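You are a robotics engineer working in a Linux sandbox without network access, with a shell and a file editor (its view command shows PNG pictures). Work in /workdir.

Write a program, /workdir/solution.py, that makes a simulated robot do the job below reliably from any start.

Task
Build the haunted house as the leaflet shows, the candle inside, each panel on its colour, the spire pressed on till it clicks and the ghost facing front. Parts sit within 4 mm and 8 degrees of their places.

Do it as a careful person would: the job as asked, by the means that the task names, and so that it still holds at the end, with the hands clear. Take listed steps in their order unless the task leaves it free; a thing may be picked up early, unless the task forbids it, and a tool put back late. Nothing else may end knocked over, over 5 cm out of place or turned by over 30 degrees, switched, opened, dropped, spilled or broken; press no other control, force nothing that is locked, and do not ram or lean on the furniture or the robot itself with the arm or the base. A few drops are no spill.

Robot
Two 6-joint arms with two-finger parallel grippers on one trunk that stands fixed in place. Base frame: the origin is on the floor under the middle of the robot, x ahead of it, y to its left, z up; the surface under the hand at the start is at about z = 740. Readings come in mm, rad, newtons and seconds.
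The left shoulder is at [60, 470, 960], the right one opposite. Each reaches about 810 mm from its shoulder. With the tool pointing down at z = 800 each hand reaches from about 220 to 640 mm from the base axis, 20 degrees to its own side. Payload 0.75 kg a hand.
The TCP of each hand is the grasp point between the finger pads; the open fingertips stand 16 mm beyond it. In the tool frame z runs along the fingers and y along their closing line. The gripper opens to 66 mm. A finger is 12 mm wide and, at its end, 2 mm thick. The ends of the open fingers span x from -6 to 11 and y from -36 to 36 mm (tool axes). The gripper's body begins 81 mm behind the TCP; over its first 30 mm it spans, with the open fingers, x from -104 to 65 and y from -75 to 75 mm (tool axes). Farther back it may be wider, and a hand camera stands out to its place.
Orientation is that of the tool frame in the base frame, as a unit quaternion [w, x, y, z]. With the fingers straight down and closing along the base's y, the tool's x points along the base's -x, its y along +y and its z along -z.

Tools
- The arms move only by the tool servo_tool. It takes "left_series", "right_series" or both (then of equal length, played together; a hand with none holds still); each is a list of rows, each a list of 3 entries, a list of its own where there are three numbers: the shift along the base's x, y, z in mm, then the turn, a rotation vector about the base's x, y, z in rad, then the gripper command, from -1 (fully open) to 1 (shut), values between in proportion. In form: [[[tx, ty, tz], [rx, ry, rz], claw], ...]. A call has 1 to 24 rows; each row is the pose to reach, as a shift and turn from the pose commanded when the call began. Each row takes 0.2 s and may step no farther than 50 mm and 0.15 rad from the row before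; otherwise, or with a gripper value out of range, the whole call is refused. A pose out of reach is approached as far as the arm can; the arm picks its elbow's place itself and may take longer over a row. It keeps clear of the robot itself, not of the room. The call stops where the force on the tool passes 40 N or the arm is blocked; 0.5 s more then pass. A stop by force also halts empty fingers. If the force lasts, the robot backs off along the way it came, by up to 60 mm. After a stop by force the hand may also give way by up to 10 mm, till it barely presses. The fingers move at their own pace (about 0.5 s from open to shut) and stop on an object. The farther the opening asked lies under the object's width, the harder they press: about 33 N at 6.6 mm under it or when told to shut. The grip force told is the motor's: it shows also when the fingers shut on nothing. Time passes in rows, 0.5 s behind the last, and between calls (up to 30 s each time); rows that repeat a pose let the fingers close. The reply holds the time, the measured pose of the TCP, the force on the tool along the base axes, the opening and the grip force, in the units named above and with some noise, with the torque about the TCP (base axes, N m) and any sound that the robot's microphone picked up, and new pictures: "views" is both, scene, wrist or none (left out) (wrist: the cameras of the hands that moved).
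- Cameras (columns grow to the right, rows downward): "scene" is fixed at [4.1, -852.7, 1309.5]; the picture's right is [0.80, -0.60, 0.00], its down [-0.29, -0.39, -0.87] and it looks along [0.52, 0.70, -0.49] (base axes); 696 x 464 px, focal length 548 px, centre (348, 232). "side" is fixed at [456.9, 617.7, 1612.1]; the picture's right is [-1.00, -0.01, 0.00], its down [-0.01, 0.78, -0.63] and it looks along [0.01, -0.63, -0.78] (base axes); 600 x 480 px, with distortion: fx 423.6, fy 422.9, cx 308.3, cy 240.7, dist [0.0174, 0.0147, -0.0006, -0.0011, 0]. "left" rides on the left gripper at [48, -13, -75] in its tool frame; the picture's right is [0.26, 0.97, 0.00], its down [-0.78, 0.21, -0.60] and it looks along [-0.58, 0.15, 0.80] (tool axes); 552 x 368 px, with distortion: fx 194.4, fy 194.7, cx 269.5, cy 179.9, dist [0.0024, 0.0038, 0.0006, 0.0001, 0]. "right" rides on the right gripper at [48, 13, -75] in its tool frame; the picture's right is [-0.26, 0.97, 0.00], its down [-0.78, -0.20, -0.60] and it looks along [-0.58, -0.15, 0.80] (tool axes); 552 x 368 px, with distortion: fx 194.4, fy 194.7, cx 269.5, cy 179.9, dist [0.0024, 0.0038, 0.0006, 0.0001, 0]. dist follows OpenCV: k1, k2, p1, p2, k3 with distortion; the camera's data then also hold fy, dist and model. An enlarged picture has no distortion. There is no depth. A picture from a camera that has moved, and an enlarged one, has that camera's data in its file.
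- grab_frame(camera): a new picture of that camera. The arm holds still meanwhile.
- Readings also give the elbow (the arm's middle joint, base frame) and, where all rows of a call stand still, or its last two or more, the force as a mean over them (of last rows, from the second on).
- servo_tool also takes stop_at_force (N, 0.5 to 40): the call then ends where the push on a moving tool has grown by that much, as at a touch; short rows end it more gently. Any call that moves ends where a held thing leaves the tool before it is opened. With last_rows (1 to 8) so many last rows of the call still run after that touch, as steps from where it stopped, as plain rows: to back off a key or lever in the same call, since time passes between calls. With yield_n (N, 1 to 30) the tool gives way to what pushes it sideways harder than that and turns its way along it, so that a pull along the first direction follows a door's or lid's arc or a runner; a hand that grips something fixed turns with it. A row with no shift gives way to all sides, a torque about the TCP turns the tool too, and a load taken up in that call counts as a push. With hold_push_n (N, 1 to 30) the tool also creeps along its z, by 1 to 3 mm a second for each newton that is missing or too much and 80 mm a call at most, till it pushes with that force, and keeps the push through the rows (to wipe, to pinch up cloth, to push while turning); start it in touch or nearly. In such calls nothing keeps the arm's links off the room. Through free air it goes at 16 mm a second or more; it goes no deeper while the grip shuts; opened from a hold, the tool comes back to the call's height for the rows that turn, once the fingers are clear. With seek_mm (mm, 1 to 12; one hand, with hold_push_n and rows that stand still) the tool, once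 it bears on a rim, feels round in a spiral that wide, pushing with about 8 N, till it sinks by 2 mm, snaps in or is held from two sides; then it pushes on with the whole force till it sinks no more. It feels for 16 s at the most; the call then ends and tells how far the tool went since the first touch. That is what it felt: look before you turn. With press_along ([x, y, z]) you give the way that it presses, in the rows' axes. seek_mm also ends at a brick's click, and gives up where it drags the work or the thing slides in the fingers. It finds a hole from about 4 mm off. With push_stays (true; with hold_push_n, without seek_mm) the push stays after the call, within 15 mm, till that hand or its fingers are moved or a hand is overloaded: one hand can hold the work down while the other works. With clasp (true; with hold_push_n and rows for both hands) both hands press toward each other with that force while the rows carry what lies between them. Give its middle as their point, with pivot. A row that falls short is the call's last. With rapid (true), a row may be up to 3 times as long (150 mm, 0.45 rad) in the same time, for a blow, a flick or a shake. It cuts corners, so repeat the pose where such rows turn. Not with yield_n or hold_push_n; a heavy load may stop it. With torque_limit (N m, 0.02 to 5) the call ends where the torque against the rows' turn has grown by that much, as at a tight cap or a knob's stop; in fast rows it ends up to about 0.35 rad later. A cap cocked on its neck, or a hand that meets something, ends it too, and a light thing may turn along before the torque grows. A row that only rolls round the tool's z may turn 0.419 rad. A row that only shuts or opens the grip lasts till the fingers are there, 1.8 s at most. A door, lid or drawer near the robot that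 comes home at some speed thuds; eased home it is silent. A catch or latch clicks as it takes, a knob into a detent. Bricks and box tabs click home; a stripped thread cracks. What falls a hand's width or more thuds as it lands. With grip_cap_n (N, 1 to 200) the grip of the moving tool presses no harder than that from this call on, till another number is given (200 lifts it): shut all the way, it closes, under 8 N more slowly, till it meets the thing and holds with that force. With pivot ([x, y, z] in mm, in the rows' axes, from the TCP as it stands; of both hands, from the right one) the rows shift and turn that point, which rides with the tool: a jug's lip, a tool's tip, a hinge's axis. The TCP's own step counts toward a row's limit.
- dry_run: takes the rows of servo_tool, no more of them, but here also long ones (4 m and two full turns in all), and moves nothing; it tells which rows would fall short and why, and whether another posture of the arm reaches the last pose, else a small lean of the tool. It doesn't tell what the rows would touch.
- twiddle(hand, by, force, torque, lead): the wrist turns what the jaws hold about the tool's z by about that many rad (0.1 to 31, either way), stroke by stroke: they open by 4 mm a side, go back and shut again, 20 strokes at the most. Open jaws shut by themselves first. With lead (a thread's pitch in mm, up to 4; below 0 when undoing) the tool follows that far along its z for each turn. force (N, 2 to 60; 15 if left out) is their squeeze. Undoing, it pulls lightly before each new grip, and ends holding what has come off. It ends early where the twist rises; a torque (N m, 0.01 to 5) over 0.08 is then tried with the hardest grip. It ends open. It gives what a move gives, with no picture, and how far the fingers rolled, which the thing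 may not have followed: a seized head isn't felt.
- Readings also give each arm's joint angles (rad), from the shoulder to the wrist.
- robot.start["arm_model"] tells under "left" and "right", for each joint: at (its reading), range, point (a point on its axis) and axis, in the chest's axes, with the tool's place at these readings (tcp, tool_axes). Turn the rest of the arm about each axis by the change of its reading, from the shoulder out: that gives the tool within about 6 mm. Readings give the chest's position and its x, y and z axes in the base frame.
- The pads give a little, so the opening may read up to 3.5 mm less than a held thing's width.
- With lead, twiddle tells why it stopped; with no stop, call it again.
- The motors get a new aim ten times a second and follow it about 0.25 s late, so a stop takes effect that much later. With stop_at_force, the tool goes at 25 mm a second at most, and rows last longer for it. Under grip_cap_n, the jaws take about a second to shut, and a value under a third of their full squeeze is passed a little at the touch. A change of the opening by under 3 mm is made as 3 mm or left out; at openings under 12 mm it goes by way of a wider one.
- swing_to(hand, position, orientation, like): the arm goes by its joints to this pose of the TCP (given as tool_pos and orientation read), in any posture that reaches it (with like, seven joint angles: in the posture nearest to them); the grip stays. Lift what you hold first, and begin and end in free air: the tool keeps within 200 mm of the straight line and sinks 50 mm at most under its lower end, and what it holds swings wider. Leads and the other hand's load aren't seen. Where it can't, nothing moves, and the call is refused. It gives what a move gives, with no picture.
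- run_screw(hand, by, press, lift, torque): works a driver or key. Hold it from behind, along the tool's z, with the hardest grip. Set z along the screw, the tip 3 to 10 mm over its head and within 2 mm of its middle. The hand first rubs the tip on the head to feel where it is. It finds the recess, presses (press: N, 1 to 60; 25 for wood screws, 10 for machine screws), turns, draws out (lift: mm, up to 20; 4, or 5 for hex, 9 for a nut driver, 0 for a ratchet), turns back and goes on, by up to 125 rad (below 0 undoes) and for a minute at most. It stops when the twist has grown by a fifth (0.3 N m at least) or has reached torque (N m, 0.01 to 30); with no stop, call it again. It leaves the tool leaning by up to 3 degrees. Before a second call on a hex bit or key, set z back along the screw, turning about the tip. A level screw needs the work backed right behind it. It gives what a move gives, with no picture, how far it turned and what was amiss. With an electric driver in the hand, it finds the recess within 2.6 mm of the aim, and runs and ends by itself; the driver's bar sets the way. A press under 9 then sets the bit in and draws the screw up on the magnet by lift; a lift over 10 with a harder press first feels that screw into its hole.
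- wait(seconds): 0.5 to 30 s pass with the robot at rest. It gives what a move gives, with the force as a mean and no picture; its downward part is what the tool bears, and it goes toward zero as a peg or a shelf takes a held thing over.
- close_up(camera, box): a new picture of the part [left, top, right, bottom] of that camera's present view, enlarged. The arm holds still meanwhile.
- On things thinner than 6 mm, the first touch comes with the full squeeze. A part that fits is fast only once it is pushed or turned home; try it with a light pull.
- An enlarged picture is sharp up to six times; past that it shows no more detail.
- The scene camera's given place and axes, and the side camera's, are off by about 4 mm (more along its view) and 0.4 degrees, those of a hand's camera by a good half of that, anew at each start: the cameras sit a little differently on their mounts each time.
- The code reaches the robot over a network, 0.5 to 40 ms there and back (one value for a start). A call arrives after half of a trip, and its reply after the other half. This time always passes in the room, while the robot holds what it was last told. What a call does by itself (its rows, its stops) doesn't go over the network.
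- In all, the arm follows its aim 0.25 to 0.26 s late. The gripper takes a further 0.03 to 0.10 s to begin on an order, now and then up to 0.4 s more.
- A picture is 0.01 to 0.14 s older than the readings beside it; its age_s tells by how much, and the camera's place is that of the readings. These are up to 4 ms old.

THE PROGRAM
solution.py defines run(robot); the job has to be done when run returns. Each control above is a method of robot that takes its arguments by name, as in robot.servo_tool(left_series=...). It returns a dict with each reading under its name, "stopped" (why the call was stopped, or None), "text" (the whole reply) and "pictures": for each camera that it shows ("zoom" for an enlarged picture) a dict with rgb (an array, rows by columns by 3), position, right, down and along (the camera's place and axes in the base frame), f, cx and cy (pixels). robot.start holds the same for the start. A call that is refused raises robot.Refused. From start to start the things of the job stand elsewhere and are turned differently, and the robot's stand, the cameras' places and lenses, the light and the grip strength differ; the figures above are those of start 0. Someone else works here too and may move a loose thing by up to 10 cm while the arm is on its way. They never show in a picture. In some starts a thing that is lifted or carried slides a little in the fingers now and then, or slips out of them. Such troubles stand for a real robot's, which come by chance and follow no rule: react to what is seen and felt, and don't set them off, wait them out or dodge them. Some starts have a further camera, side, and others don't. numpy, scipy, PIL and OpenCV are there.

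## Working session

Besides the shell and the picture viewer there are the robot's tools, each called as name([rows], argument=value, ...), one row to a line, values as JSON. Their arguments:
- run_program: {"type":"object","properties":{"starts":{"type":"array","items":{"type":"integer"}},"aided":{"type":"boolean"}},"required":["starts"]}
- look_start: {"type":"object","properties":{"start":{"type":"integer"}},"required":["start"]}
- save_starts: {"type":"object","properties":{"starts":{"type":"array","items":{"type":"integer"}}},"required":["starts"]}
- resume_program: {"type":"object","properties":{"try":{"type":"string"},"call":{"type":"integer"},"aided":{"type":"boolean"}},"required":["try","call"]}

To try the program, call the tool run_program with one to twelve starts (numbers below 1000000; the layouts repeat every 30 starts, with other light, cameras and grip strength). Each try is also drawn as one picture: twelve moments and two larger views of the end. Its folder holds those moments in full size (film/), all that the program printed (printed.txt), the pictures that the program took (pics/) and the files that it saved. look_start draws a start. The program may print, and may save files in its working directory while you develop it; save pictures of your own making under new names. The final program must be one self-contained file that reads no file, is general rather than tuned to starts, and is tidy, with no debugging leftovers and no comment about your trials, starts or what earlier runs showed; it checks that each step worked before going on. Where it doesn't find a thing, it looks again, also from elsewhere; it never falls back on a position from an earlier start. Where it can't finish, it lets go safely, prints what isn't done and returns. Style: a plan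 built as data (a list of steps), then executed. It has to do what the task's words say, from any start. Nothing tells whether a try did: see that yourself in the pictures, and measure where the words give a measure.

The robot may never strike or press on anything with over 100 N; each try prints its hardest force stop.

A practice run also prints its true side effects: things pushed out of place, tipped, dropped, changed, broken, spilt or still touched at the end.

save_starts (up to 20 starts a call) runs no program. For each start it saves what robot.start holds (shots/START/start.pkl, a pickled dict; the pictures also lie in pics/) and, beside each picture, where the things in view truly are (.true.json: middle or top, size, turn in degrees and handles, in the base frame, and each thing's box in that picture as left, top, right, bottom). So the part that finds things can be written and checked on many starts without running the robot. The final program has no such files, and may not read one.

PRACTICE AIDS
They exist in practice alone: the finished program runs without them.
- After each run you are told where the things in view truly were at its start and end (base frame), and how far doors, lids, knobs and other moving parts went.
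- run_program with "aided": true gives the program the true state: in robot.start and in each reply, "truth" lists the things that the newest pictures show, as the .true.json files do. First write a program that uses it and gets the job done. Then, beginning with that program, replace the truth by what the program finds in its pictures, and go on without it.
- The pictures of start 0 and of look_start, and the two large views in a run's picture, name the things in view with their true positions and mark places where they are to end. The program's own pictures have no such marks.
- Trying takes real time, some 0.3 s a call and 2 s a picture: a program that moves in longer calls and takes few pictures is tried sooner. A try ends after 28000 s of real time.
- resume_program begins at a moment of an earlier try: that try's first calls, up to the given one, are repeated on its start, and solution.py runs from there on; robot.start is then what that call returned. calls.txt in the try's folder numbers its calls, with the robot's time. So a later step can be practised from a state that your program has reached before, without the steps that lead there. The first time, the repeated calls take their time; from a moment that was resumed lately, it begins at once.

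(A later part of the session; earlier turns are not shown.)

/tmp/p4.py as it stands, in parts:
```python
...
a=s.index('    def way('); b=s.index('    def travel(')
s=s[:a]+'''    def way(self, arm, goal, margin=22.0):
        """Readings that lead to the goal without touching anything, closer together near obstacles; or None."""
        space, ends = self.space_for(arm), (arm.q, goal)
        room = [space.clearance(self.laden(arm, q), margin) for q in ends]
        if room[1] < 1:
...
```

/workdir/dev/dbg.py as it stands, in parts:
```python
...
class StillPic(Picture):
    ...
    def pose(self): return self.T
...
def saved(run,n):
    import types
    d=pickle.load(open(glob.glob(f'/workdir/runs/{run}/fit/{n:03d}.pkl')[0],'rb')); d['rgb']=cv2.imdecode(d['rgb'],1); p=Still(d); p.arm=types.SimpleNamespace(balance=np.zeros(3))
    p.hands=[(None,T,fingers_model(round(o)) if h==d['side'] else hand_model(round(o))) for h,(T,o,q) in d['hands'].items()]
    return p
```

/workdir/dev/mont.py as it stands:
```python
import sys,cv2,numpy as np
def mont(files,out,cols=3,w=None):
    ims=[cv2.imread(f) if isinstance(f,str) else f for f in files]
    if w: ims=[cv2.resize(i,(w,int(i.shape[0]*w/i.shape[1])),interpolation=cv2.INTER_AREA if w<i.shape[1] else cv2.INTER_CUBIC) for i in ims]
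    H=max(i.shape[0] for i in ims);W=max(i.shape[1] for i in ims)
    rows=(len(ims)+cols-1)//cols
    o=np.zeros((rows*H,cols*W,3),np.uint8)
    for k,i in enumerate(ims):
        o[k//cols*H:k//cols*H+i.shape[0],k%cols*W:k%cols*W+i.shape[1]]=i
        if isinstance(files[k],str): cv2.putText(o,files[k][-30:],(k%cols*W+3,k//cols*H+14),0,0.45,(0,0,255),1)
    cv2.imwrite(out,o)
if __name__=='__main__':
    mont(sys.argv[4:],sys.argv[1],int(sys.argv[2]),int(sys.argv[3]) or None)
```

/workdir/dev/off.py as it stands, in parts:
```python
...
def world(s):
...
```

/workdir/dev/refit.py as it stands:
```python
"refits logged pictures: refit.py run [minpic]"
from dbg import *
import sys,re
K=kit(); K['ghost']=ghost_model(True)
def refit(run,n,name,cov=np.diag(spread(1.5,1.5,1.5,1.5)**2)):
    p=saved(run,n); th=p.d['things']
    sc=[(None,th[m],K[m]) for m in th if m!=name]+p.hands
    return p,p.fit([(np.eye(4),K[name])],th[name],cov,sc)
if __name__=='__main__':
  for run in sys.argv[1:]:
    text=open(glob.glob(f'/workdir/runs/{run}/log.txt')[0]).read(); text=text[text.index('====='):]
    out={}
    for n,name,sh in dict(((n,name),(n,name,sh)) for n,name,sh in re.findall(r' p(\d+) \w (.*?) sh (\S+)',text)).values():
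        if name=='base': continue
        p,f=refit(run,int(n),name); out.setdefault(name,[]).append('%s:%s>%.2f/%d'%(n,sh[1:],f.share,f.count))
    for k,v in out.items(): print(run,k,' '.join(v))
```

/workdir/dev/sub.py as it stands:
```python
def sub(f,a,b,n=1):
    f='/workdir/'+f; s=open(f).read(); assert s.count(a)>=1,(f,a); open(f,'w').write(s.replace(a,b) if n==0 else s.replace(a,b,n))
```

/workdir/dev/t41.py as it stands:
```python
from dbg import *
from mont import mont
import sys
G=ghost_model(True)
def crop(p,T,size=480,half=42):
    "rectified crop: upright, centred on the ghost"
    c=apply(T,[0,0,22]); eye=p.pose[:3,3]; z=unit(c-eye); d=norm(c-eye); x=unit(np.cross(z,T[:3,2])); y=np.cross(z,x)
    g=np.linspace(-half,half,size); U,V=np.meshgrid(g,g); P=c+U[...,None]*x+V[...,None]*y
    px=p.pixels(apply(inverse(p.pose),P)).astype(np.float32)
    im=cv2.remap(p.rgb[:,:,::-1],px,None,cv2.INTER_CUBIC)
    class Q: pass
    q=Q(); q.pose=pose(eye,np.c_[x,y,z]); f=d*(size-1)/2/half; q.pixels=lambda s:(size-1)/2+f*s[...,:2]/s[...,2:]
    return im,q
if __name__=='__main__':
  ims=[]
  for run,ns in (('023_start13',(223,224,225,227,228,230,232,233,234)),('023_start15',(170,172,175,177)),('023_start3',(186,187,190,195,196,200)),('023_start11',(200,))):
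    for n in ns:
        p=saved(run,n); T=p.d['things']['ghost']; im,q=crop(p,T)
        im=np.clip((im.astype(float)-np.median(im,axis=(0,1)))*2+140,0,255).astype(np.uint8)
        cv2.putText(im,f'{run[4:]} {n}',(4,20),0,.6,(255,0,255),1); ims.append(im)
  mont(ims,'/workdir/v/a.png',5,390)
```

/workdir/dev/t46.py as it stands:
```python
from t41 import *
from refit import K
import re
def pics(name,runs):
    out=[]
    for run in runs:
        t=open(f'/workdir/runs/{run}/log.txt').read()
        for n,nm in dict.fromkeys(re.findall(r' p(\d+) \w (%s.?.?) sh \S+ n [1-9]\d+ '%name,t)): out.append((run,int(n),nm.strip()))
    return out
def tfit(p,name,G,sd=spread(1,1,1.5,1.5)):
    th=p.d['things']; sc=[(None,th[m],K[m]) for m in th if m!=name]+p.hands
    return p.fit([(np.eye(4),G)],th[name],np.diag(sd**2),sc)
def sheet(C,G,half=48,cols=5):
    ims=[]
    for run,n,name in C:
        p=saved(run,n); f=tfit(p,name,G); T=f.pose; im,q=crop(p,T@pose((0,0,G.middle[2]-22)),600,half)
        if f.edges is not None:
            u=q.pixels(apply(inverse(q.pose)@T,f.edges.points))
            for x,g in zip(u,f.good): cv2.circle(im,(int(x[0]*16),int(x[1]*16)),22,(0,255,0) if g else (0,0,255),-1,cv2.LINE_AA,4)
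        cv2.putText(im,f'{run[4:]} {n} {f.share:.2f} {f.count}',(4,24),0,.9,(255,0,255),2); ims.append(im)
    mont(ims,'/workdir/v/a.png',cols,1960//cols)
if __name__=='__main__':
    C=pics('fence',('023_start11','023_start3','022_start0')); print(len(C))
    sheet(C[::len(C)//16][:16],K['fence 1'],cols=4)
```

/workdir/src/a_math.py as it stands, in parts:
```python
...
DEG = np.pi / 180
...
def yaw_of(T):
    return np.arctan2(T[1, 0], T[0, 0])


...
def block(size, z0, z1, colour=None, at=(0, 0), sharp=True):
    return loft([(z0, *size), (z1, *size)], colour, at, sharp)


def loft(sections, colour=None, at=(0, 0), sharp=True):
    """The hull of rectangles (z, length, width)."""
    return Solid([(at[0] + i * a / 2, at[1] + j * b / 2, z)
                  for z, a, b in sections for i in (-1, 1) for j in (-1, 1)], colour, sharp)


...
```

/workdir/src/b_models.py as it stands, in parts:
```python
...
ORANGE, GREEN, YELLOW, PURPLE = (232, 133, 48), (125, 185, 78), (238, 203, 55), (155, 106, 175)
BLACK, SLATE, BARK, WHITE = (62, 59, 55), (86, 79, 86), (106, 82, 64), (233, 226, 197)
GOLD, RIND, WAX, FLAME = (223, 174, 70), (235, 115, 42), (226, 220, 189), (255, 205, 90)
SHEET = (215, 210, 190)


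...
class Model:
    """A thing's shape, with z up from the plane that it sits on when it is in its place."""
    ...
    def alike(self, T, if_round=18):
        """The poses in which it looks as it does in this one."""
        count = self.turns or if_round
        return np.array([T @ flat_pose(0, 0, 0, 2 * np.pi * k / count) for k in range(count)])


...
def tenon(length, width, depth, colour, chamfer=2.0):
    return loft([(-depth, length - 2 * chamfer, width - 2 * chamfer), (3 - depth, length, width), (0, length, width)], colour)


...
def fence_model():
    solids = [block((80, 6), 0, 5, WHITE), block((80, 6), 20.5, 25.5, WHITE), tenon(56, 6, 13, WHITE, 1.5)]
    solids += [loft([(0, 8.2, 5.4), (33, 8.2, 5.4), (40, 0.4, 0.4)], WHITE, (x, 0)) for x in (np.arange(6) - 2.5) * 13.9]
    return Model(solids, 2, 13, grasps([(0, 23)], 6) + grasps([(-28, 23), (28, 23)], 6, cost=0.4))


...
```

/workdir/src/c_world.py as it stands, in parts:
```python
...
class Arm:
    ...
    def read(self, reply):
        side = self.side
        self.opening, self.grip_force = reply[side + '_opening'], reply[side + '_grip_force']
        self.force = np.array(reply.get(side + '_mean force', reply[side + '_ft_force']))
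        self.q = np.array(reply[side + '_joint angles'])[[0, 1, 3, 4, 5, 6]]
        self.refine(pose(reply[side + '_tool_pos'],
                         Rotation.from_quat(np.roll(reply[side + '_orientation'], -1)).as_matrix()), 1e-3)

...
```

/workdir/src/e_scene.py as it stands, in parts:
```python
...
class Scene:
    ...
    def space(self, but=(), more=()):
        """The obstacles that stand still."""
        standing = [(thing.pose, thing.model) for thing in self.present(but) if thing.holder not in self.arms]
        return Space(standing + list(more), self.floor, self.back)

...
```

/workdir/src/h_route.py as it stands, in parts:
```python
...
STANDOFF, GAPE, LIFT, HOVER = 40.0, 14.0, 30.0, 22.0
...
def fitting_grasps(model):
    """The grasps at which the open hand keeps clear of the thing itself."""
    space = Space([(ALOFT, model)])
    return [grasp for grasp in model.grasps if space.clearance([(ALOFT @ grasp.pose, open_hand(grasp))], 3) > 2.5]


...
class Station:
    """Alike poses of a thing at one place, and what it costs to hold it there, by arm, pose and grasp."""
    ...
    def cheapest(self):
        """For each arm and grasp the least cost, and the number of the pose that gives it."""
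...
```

View /workdir/v/a.png

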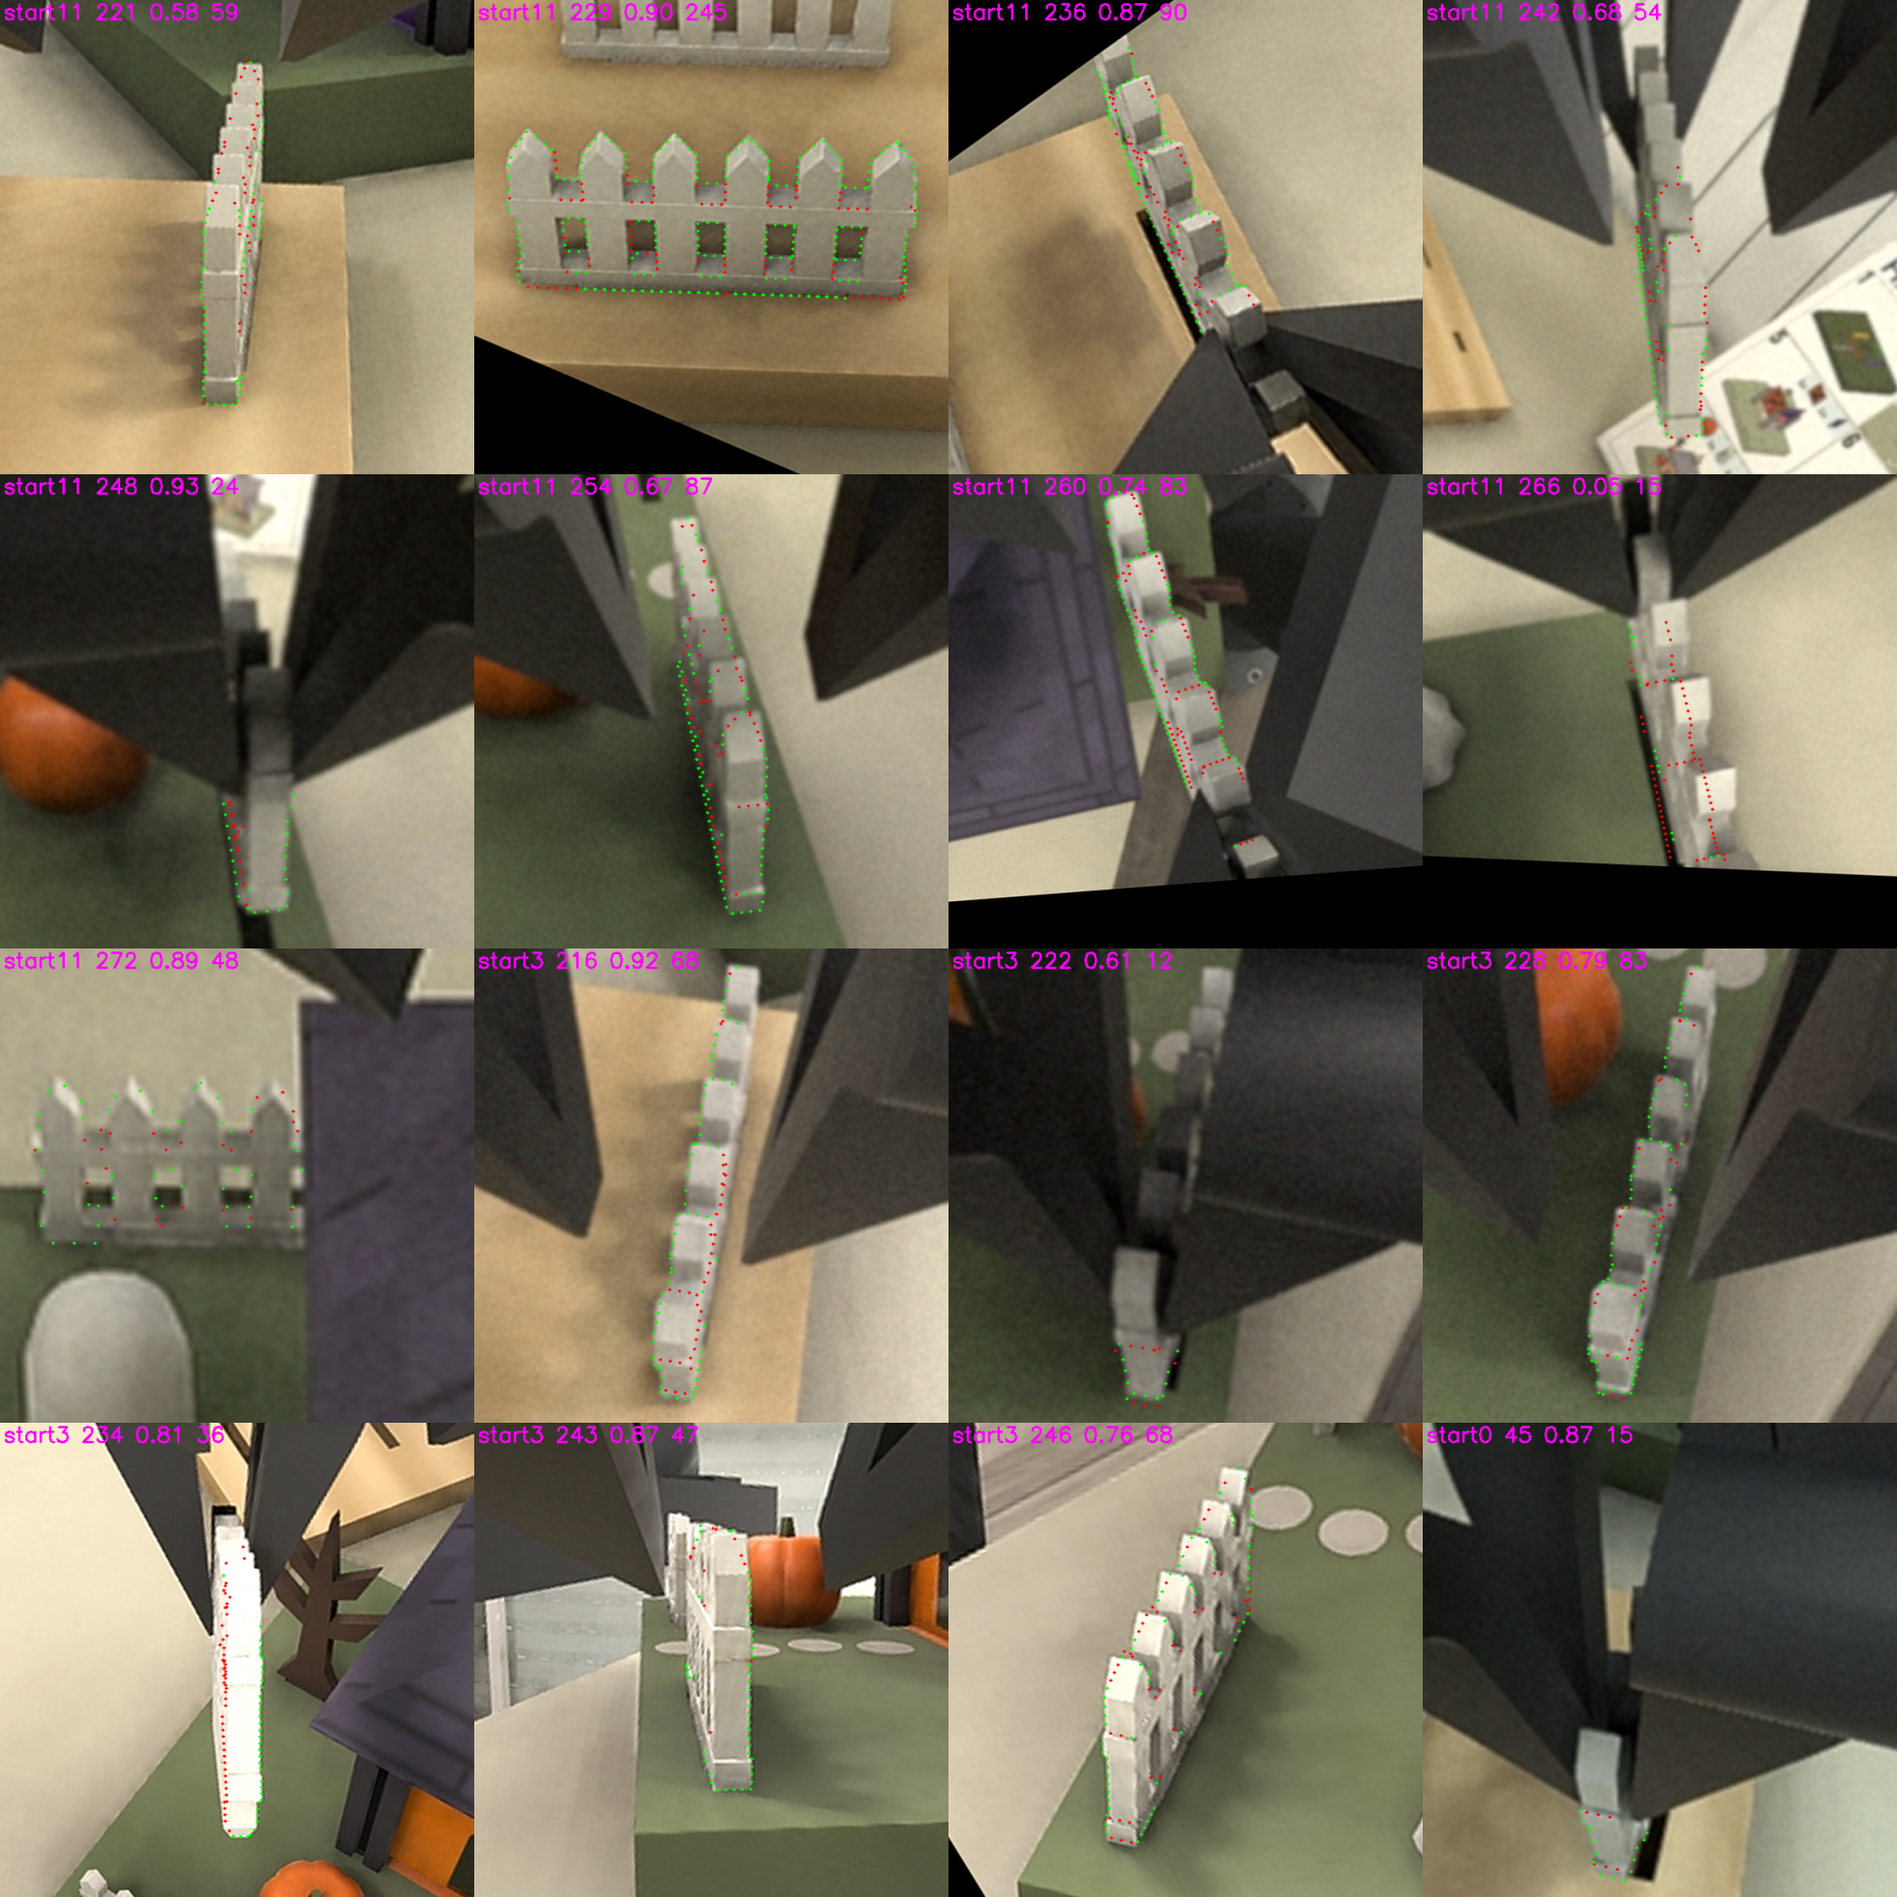

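```bash
cd /workdir/dev && cat > opt.py <<'E'
from t46 import *
def optimise(C,build,v,st,rounds=2):
    P=[(saved(r,n),nm) for r,n,nm in C]
    def score(v):
        G=build(v); F=[tfit(p,nm,G) for p,nm in P]; return np.mean([f.share+(f.good.mean() if f.good is not None else 0) for f in F]),F
    best,F=score(v); print(best)
    for rnd in range(rounds):
      for k in st:
        for d in (1,-1):
            ok=False
            while True:
                w=dict(v); w[k]+=d*st[k]; s,G=score(w)
                if s>best+.003: best,v,F,ok=s,w,G,True
                else: break
            if ok: break
      print(best,{k:round(x,2) for k,x in v.items()},flush=True)
    print([float(round(f.share,2)) for f in F]); return v
E
cat > t47.py <<'E'
from opt import *
C=pics('fence',('023_start11','023_start3','022_start0'))[::4]
def build(v):
    c=(215+v['l'],210+v['l'],190+v['l']+v['b'])
    solids=[block((v['L'],v['T']),0,v['z0'],c),block((v['L'],v['T']),v['z1'],v['z2'],c),tenon(56,6,13,c,1.5)]
    solids+=[loft([(0,v['w'],v['t']),(v['h'],v['w'],v['t']),(v['H'],.4,v['t'])],c,(x,0)) for x in (np.arange(6)-2.5)*v['p']]
    return Model(solids,2)
v=dict(l=0,b=0,L=80,T=6,z0=5,z1=20.5,z2=25.5,w=8.2,t=5.4,h=33,H=40,p=13.9)
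st=dict(t=.3,w=.3,p=.15,L=.7,h=.7,H=.6,z0=.5,z1=.5,z2=.5,l=20,b=6)
v=optimise(C,build,v,st); sheet(C[:16],build(v),cols=4)
E
time python t47.py
```

```text
1.551786792606204
1.6459947134254123 {'l': 0, 'b': 0, 'L': 80, 'T': 6, 'z0': 4.5, 'z1': 20.5, 'z2': 25.5, 'w': 8.2, 't': 5.4, 'h': 33.7, 'H': 40, 'p': 14.05}
1.6674779801657154 {'l': 0, 'b': 0, 'L': 80, 'T': 6, 'z0': 4.5, 'z1': 20.5, 'z2': 25.5, 'w': 8.2, 't': 6.0, 'h': 33.7, 'H': 40, 'p': 14.05}
[0.96, 0.94, 0.91, 0.94, 0.77, 0.49, 1.0, 0.98, 0.71, 0.88, 0.91, 0.81, 0.89, 0.87, 0.97, 0.93, 1.0, 0.94, 0.91, 1.0, 0.87, 0.77, 0.98, 1.0, 0.98, 0.9, 0.77, 0.84]
real	0m35.885s
user	1m8.335s
sys	0m1.918s
```

```bash
cd /workdir && python - <<'E'
import sys; sys.path.insert(0,'dev')
from sub import sub
sub('src/b_models.py',"""    solids = [block((80, 6), 0, 5, WHITE), block((80, 6), 20.5, 25.5, WHITE), tenon(56, 6, 13, WHITE, 1.5)]
    solids += [loft([(0, 8.2, 5.4), (33, 8.2, 5.4), (40, 0.4, 0.4)], WHITE, (x, 0)) for x in (np.arange(6) - 2.5) * 13.9]""","""    solids = [block((80, 6), 0, 4.5, WHITE), block((80, 6), 20.5, 25.5, WHITE), tenon(56, 6, 13, WHITE, 1.5)]
    solids += [loft([(0, 8.2, 5.8), (33.7, 8.2, 5.8), (40, 0.4, 5.8)], WHITE, (x, 0)) for x in (np.arange(6) - 2.5) * 14.05]""")
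sub('src/b_models.py',"\nSHEET = (215, 210, 190)","")
sub('src/b_models.py',"(233, 226, 197)","(215, 210, 190)")
sub('src/b_models.py',"SHEET","WHITE",0)
E
cat > dev/shares.py <<'E'
import re,glob,sys,numpy as np
d={}
for f in glob.glob(f'/workdir/runs/{sys.argv[1]}/log.txt'):
    seen=set(); t=open(f).read(); t=t[t.find('===== install'):]
    for n,name,sh,c in re.findall(r' p(\d+) \w (.*?) sh (\S+) n (\d+)',t):
        if (n,name) not in seen and int(c)>=8: seen.add((n,name)); d.setdefault(re.sub(r' \d|^\w+ (?=panel$)','',name),[]).append((float(sh),int(c)))
for k,v in d.items():
    v=np.array(v); print('%-12s'%k,len(v),np.percentile(v[:,0],[2,10,25,50]).round(2),np.percentile(v[:,1],[2,10,25,50]).round(0))
E
python dev/shares.py '023*'; cd dev; python - <<'E'
from t46 import *
C=pics('pumpkin',('023_start11','023_start3','023_start13','023_start15'))[::5][:8]+pics('spire',('023_start11','023_start12','023_start13'))[::5][:6]+pics('tree',('023_start11','023_start3','022_start0'))[::5][:6]
ims=[]
for c in C:
    sheet([c],K[c[2]],half=70 if c[2]=='tree' else 30,cols=5); ims.append(cv2.imread('/workdir/v/a.png')[:,:392])
mont(ims,'/workdir/v/a.png',5)
E
```

```text
candle       184 [0.71 0.76 0.86 0.93] [41. 47. 61. 70.]
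base         990 [0.8  0.91 0.96 0.98] [ 25.  51. 128. 232.]
post rack    193 [0.69 0.8  0.9  0.97] [ 39.  52.  75. 146.]
post         867 [0.64 0.79 0.88 0.94] [11. 21. 40. 63.]
panel rack   170 [0.25 0.38 0.8  0.95] [ 16.  52.  82. 184.]
panel        487 [0.42 0.78 0.89 0.97] [15. 38. 53. 69.]
ceiling      180 [0.38 0.79 0.9  0.97] [ 13.  15.  50. 143.]
roof         164 [0.73 0.77 0.82 0.9 ] [ 94. 111. 137. 160.]
spire        113 [0.78 0.85 0.92 0.96] [26. 38. 47. 56.]
pumpkin      125 [0.68 0.75 0.8  0.85] [35. 41. 52. 71.]
fence        97 [0.49 0.57 0.7  0.84] [13. 19. 41. 68.]
ghost        109 [0.28 0.4  0.54 0.67] [ 8. 10. 14. 21.]
tree         27 [0.63 0.79 0.86 0.96] [29. 38. 42. 72.]Traceback (most recent call last):
  File "<stdin>", line 5, in <module>
  File "/workdir/dev/t46.py", line 16, in sheet
    p=saved(run,n); f=tfit(p,name,G); T=f.pose; im,q=crop(p,T@pose((0,0,G.middle[2]-22)),600,half)
                      ~~~~^^^^^^^^^^
  File "/workdir/dev/t46.py", line 12, in tfit
    return p.fit([(np.eye(4),G)],th[name],np.diag(sd**2),sc)
                                 ~~^^^^^^
KeyError: 'pumpkin'
```

View /workdir/v/a.png

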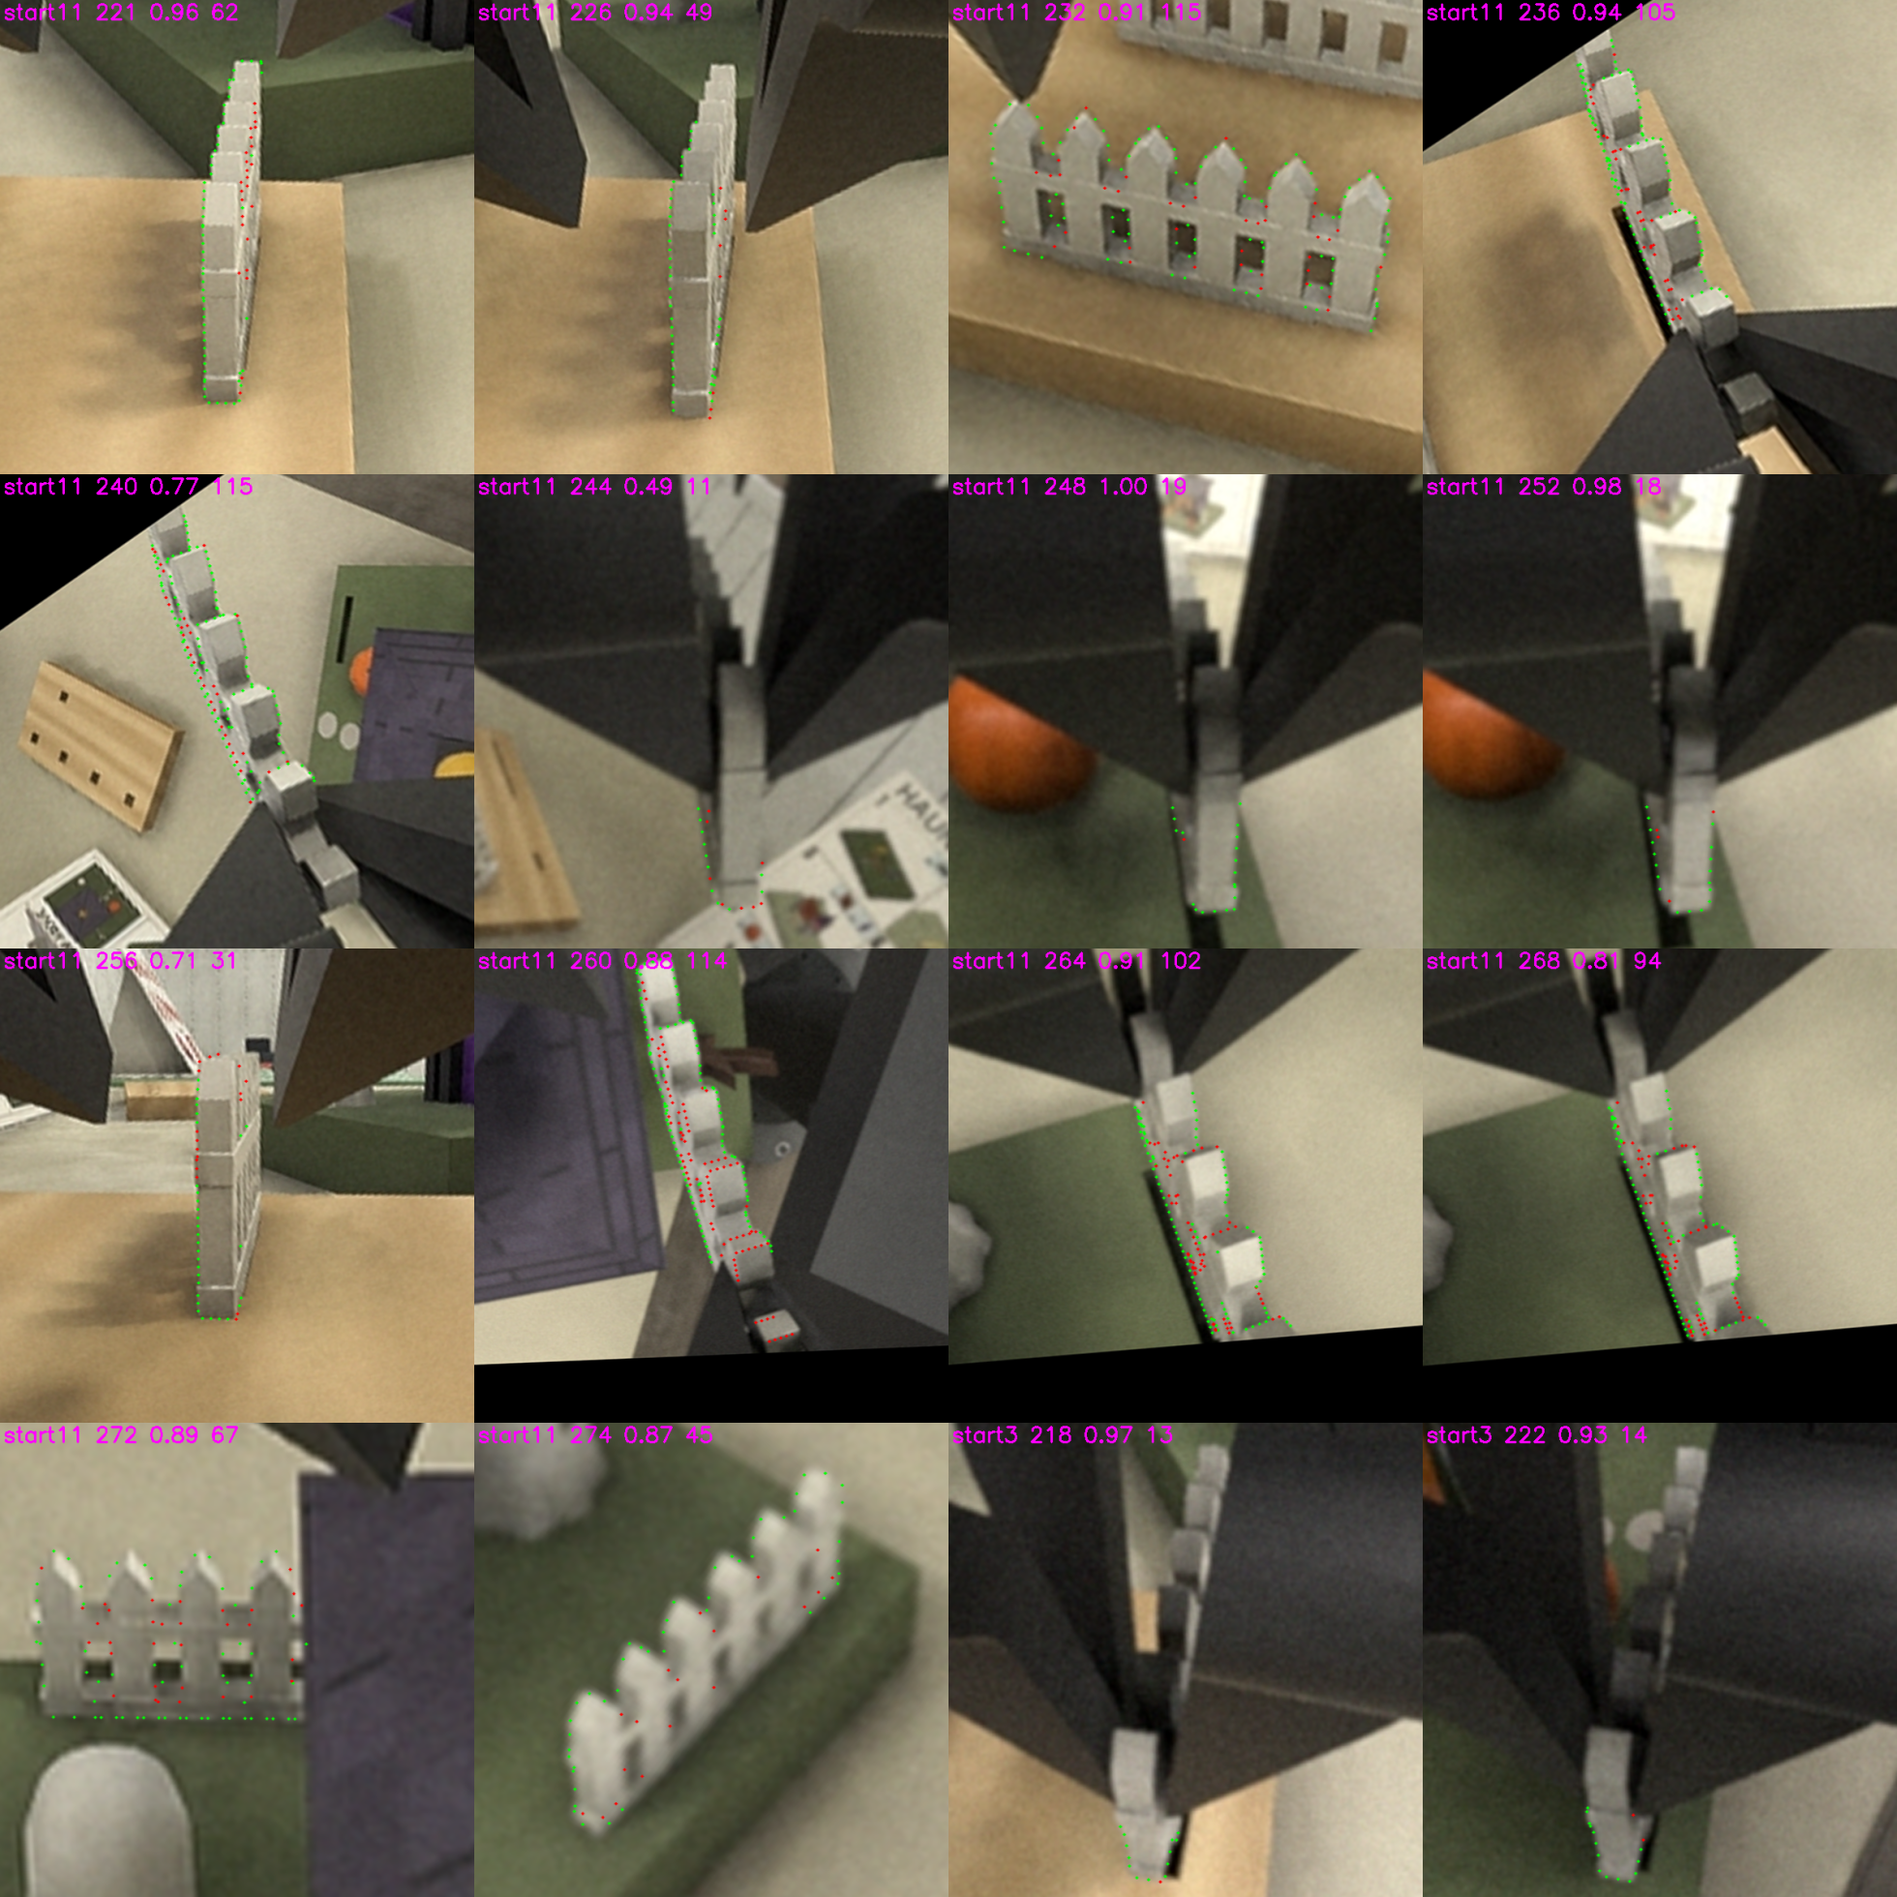

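```bash
cd /workdir/dev && cat plot.py | head -40; cat > t48.py <<'E'
from off import *
for s in range(30):
    rb,sc=world(s); th=sc.things; o=[]
    gone=[th[n] for n in ('candle',)]
    for n in ('yellow panel','green panel','orange panel','purple panel','tree'):
        t=th[n]; gone.append(t); g=fitting_grasps(t.model)
        c=Station(sc.arms,g,t.model.alike(t.pose),LIFT,sc.space(but=gone)).cheapest()[0]; o.append(c.min())
    y=th['yellow panel'].pose; print(s,y[:2,3].round(),round(yaw_of(y)/DEG),'rack',th['panel rack'].pose[:2,3].round(),'back',round(sc.back),np.round(o,1),'pumpkin',th['pumpkin'].found and th['pumpkin'].pose[:2,3].round())
E
python t48.py
```

```text
import cv2,numpy as np
COL=[(0,0,255),(255,0,0),(0,160,0),(0,160,255),(200,0,200),(120,120,0)]
def plot(series,title='',w=340,h=220,ylim=None):
    im=np.full((h,w,3),255,np.uint8)
    S=[(np.arange(len(s)),np.array(s)) if np.ndim(s[0])==0 else (np.array(s[0]),np.array(s[1])) for s in series]
    x0=min(s[0].min() for s in S);x1=max(s[0].max() for s in S);y0=min(s[1].min() for s in S);y1=max(s[1].max() for s in S)
    if ylim: y0,y1=ylim
    f=lambda x,y:(int(5+(x-x0)/(x1-x0+1e-12)*(w-10)),int(h-8-(y-y0)/(y1-y0+1e-12)*(h-26)))
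    cv2.line(im,f(x0,0),f(x1,0),(180,180,180))
    for k,(x,y) in enumerate(S):
        P=[f(a,b) for a,b in zip(x,y)]
        for a,b in zip(P,P[1:]): cv2.line(im,a,b,COL[k%6],1,cv2.LINE_AA)
        for a in P: cv2.circle(im,a,2,COL[k%6],-1)
    cv2.putText(im,f'{title} [{y0:.3g},{y1:.3g}]',(3,12),0,0.4,(0,0,0))
    cv2.rectangle(im,(0,0),(w-1,h-1),(0,0,0))
    return im
0 [597. 362.] -91 rack [524. 301.] back 631 [0.1 0.1 0.1 0.  0.1] pumpkin [ 419. -282.]
1 [677. 277.] -89 rack [606. 214.] back 713 [inf 0.1 0.2 0.  inf] pumpkin [ 597. -149.]
2 [630. 385.] -102 rack [547. 340.] back 676 [0.9 0.1 0.1 0.1 0.6] pumpkin [270. 102.]
3 [616. 341.] -97 rack [537. 289.] back 656 [0.4 0.1 0.1 0.1 0.2] pumpkin [ 373. -276.]
4 [622. 388.] -101 rack [540. 341.] back 670 [0.5 0.1 0.1 0.1 0.3] pumpkin [286.  83.]
5 [641. 430.] -82 rack [578. 358.] back 700 [0.3 0.1 0.1 0.  0.4] pumpkin [326. 148.]
6 [619. 301.] -89 rack [548. 238.] back 664 [0.1 0.  0.1 0.  0.2] pumpkin [267. -87.]
7 [638. 368.] -93 rack [563. 310.] back 675 [1.3 0.1 0.1 0.1 0.9] pumpkin [ 391. -260.]
8 [607. 307.] -85 rack [541. 239.] back 685 [0.1 0.  0.  0.  0.2] pumpkin [ 655. -237.]
9 [558. 346.] -89 rack [487. 283.] back 635 [0.1 0.  0.  0.  0.1] pumpkin [ 605. -397.]
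10 [679. 328.] -87 rack [611. 262.] back 722 [inf 0.1 0.2 0.  inf] pumpkin False
11 [605. 365.] -93 rack [530. 307.] back 673 [0.1 0.1 0.1 0.  0.1] pumpkin False
12 [644. 475.] -87 rack [576. 409.] back 687 [1.8 0.1 0.1 0.1 0.9] pumpkin False
13 [586. 380.] -89 rack [515. 317.] back 629 [0.1 0.  0.1 0.  0.1] pumpkin False
14 [614. 449.] -93 rack [539. 391.] back 651 [0.1 0.1 0.1 0.1 0.1] pumpkin False
15 [598. 369.] -82 rack [535. 297.] back 657 [0.1 0.  0.  0.  0.1] pumpkin False
16 [618. 404.] -87 rack [550. 338.] back 661 [0.1 0.1 0.1 0.  0.1] pumpkin False
17 [597. 373.] -89 rack [526. 310.] back 649 [0.1 0.  0.1 0.  0.1] pumpkin False
18 [625. 496.] -93 rack [550. 438.] back 662 [0.3 0.1 0.1 0.1 0.2] pumpkin False
19 [611. 286.] -89 rack [540. 223.] back 675 [0.1 0.  0.1 0.  0.2] pumpkin False
20 [562. 251.] -89 rack [491. 188.] back 619 [0.1 0.  0.  0.  0.1] pumpkin [ 231. -252.]
21 [600. 398.] -87 rack [532. 332.] back 666 [0.1 0.  0.1 0.  0.1] pumpkin False
22 [622. 442.] -96 rack [543. 388.] back 661 [0.3 0.1 0.1 0.1 0.2] pumpkin False
23 [622. 508.] -93 rack [547. 450.] back 659 [0.2 0.1 0.1 0.1 0.2] pumpkin False
24 [558. 399.] -93 rack [483. 341.] back 616 [0.1 0.1 0.1 0.  0.1] pumpkin False
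25 [584. 409.] -84 rack [519. 340.] back 676 [0.1 0.  0.1 0.  0.1] pumpkin False
26 [670. 327.] -92 rack [596. 268.] back 705 [inf 0.1 0.2 0.1 inf] pumpkin False
27 [640. 479.] -89 rack [569. 416.] back 676 [1.5 0.1 0.1 0.1 0.7] pumpkin False
28 [596. 421.] -77 rack [540. 344.] back 671 [0.1 0.  0.  0.  0.1] pumpkin False
29 [581. 394.] -74 rack [529. 315.] back 664 [0.  0.  0.  0.  0.1] pumpkin False
```

```bash
cd /workdir && for s in 1 10 12; do echo == $s; awk '/===== slide panel rack/,/===== install green/' runs/023_start$s/log.txt | grep -v "fence 1 sh" | head -22 | cut -c1-120; done; python dev/mont.py v/a.png 3 640 runs/023_start1/fit/0{14,15,16}.jpg runs/023_start10/fit/0{14,15,16}.jpg
```

```text
== 1
 563 ===== slide panel rack 242 cpu 37
 566 tow [ 13.  -31.    0.   -0.    0.    9.6] 113.54982824772435
 581   p84 l panel rack sh 0.96 n 95 su 0 [-0.3 -0.1 -0.   0.   0.   0.2]
 584   p85 l panel rack sh 0.96 n 91 su 0 [ 0.1  0.   0.   0.  -0.   0.1]
 586   p86 l panel rack sh 0.97 n 78 su 0 [-0.3 -0.  -0.   0.   0.   0. ]
 589 reach miss [-0.7  0.8  0.2] [ 0.1  0.2 -0. ]
 592 grip 4.9 [-0.8  0.   0.2 -0.  -0.1 -0. ]
 599 towed [ 24.5 -41.9   0. ] [ 25.5 -42.    0. ] 9.752078747994496 [-8.   7.   1.3]
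 617   p87 l panel rack sh 0.35 n 165 su 8 [ 9.9 -5.9  0.6 -0.  -0.  -6.7]
 617   p87 l panel rack sh 0.36 n 168 su 6 [10.  -5.9  0.5 -0.   0.  -6.7]
 617   p87 l panel rack sh 0.34 n 164 su 3 [10.  -6.   0.5 -0.   0.  -6.7]
 617   p87 l panel rack sh 0.44 n 283 su 4 [ 3.7 -0.6  0.7  0.3 -2.  -0.1]
 618   p87 l panel rack sh 0.20 n 159 su 2 [-7.6 -3.2 -0.  -0.2 -0.4 -3.6]
 618   p87 l panel rack sh 0.23 n 145 su 11 [ 17.9 -11.1   0.5  -0.2   0.8   5.4]
 622   p88 l panel rack sh 0.30 n 126 su 10 [-0.3 -6.2  1.1  0.1 -0.8 -5.6]
 622   p88 l panel rack sh 0.29 n 124 su 7 [-0.  -6.5  0.9  0.1 -0.6 -5.8]
 623   p88 l panel rack sh 0.42 n 168 su 5 [11.3 -5.8  0.8 -0.   0.1 -6.6]
 623   p88 l panel rack sh 0.57 n 207 su 13 [ 1.8 -1.9 -0.9 -0.6 -3.4 -2.2]
 624   p88 l panel rack sh 0.31 n 167 su 6 [-8.2  2.6  1.5  0.1 -1.7 -2.9]
 624   p88 l panel rack sh 0.17 n 111 su 6 [-4.5 -8.2  0.2  0.3  2.   3.3]
 635   p90 l panel rack sh 0.52 n 217 su 3 [-4.2  2.2 -1.  -0.6 -0.9  4.7]
 636   p90 l panel rack sh 0.04 n 25 su 1 [ 2.2 -0.9  0.1  0.1  0.5  6.5]
== 10
 767 ===== slide panel rack 315 cpu 48
 770 tow [-19.  -37.1   0.    0.    0.    4.2] 115.73092744888783
 787   p97 l panel rack sh 0.88 n 98 su 1 [ 0.8 -0.5 -0.3  0.   0.1  0.1]
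 790   p98 l panel rack sh 0.25 n 62 su 0 [-0.4 -0.2 -0.3  0.   0.1 -0.1]
 790   p98 l panel rack sh 0.28 n 64 su 0 [-0.4 -0.3 -0.4  0.   0.1 -0.1]
 793   p99 l panel rack sh 1.00 n 52 su 0 [-0.3  0.2 -0.3  0.   0.  -0. ]
 795 reach miss [ 0.1  0.2 -0.3] [-0. -0. -0.]
 798 grip 5.0 [ 0.1  0.  -0.3 -0.  -0.   0. ]
 806 towed [-14.  -41.9   0. ] [-15.4 -44.4   0. ] 4.498311855730238 [-4.8  7.2  2.1]
 821   p100 l panel rack sh 0.71 n 162 su 3 [ 6.1 -3.4  0.5 -0.1 -0.  -3.7]
 823 tow [0. 0. 0. 0. 0. 0.] 0.0
 823 ===== install yellow panel 335 cpu 54
 823 route yellow panel inf ['left']
 823 TROUBLE there is no way to move the yellow panel
 823 route yellow panel inf ['left']
 823 TROUBLE there is no way to move the yellow panel
 823 route yellow panel inf ['left']
 823 TROUBLE there is no way to move the yellow panel
 823 route yellow panel inf ['left']
 823 TROUBLE there is no way to move the yellow panel
 823 route yellow panel inf ['left']
 823 TROUBLE there is no way to move the yellow panel
== 12
 693 ===== slide panel rack 274 cpu 42
 695 tow [-18.2 -20.2   0.    0.    0.    0.6] 0.5941859378133678
 717   p89 l panel rack sh 0.89 n 100 su 2 [ 0.9 -1.  -0.1 -0.   0.1  0.1]
 720   p90 l panel rack sh 1.00 n 64 su 0 [-0.2 -0.3 -0.1  0.   0.  -0. ]
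 723   p91 l panel rack sh 0.99 n 53 su 0 [ 0.1 -0.1 -0.1  0.   0.   0. ]
 725 reach miss [ 1.2 -1.6  1.6] [-0.   0.5  0.3]
 729   p92 l panel rack sh 0.91 n 53 su 0 [-0.2 -0.1 -0.2  0.   0.  -0. ]
 731 reach miss [-0.1  1.  -0.6] [-0.1 -0.3  0. ]
 735 grip 5.2 [-0.2  0.  -0.6 -0.  -0.1 -0. ]
 740 towed [-17.5 -21.    0. ] [-20.9 -23.2   0. ] 0.7341875440439628 [ 6.1  1.1 -1.1]
 752   p93 l panel rack sh 0.73 n 228 su 1 [ 2.   0.5  0.3 -0.1  0.1 -0.6]
 755 tow [0. 0. 0. 0. 0. 0.] 0.0
 755 ===== install yellow panel 300 cpu 48
 755 route yellow panel 0.7 ['left']
 762   p94 l panel rack sh 0.90 n 111 su 0 [ 0.3  0.1  0.  -0.  -0.  -0.1]
 762   p94 l yellow panel sh 0.36 n 38 su 3 [-0.6 -0.   0.1  0.1 -2.6  0. ]
 762   p94 l yellow panel sh 0.83 n 47 su 7 [-6.6 -1.   0.1  0.4 -2.5  0.2]
 765   p95 l panel rack sh 0.79 n 81 su 0 [-0.6 -0.1 -0.1 -0.   0.  -0. ]
 765   p95 l yellow panel sh 0.82 n 76 su 0 [ 0.   0.9  0.4  0.3 -0.2  0. ]
 767   p96 l panel rack sh 0.83 n 71 su 0 [-0.3  0.1 -0.1  0.   0.  -0. ]
 767   p96 l yellow panel sh 0.80 n 49 su 0 [ 0.1  0.3  0.   0.1 -0.1 -0.1]
 770 reach miss [0.4 0.  0.5] [-0.  -0.1  0.1]
```

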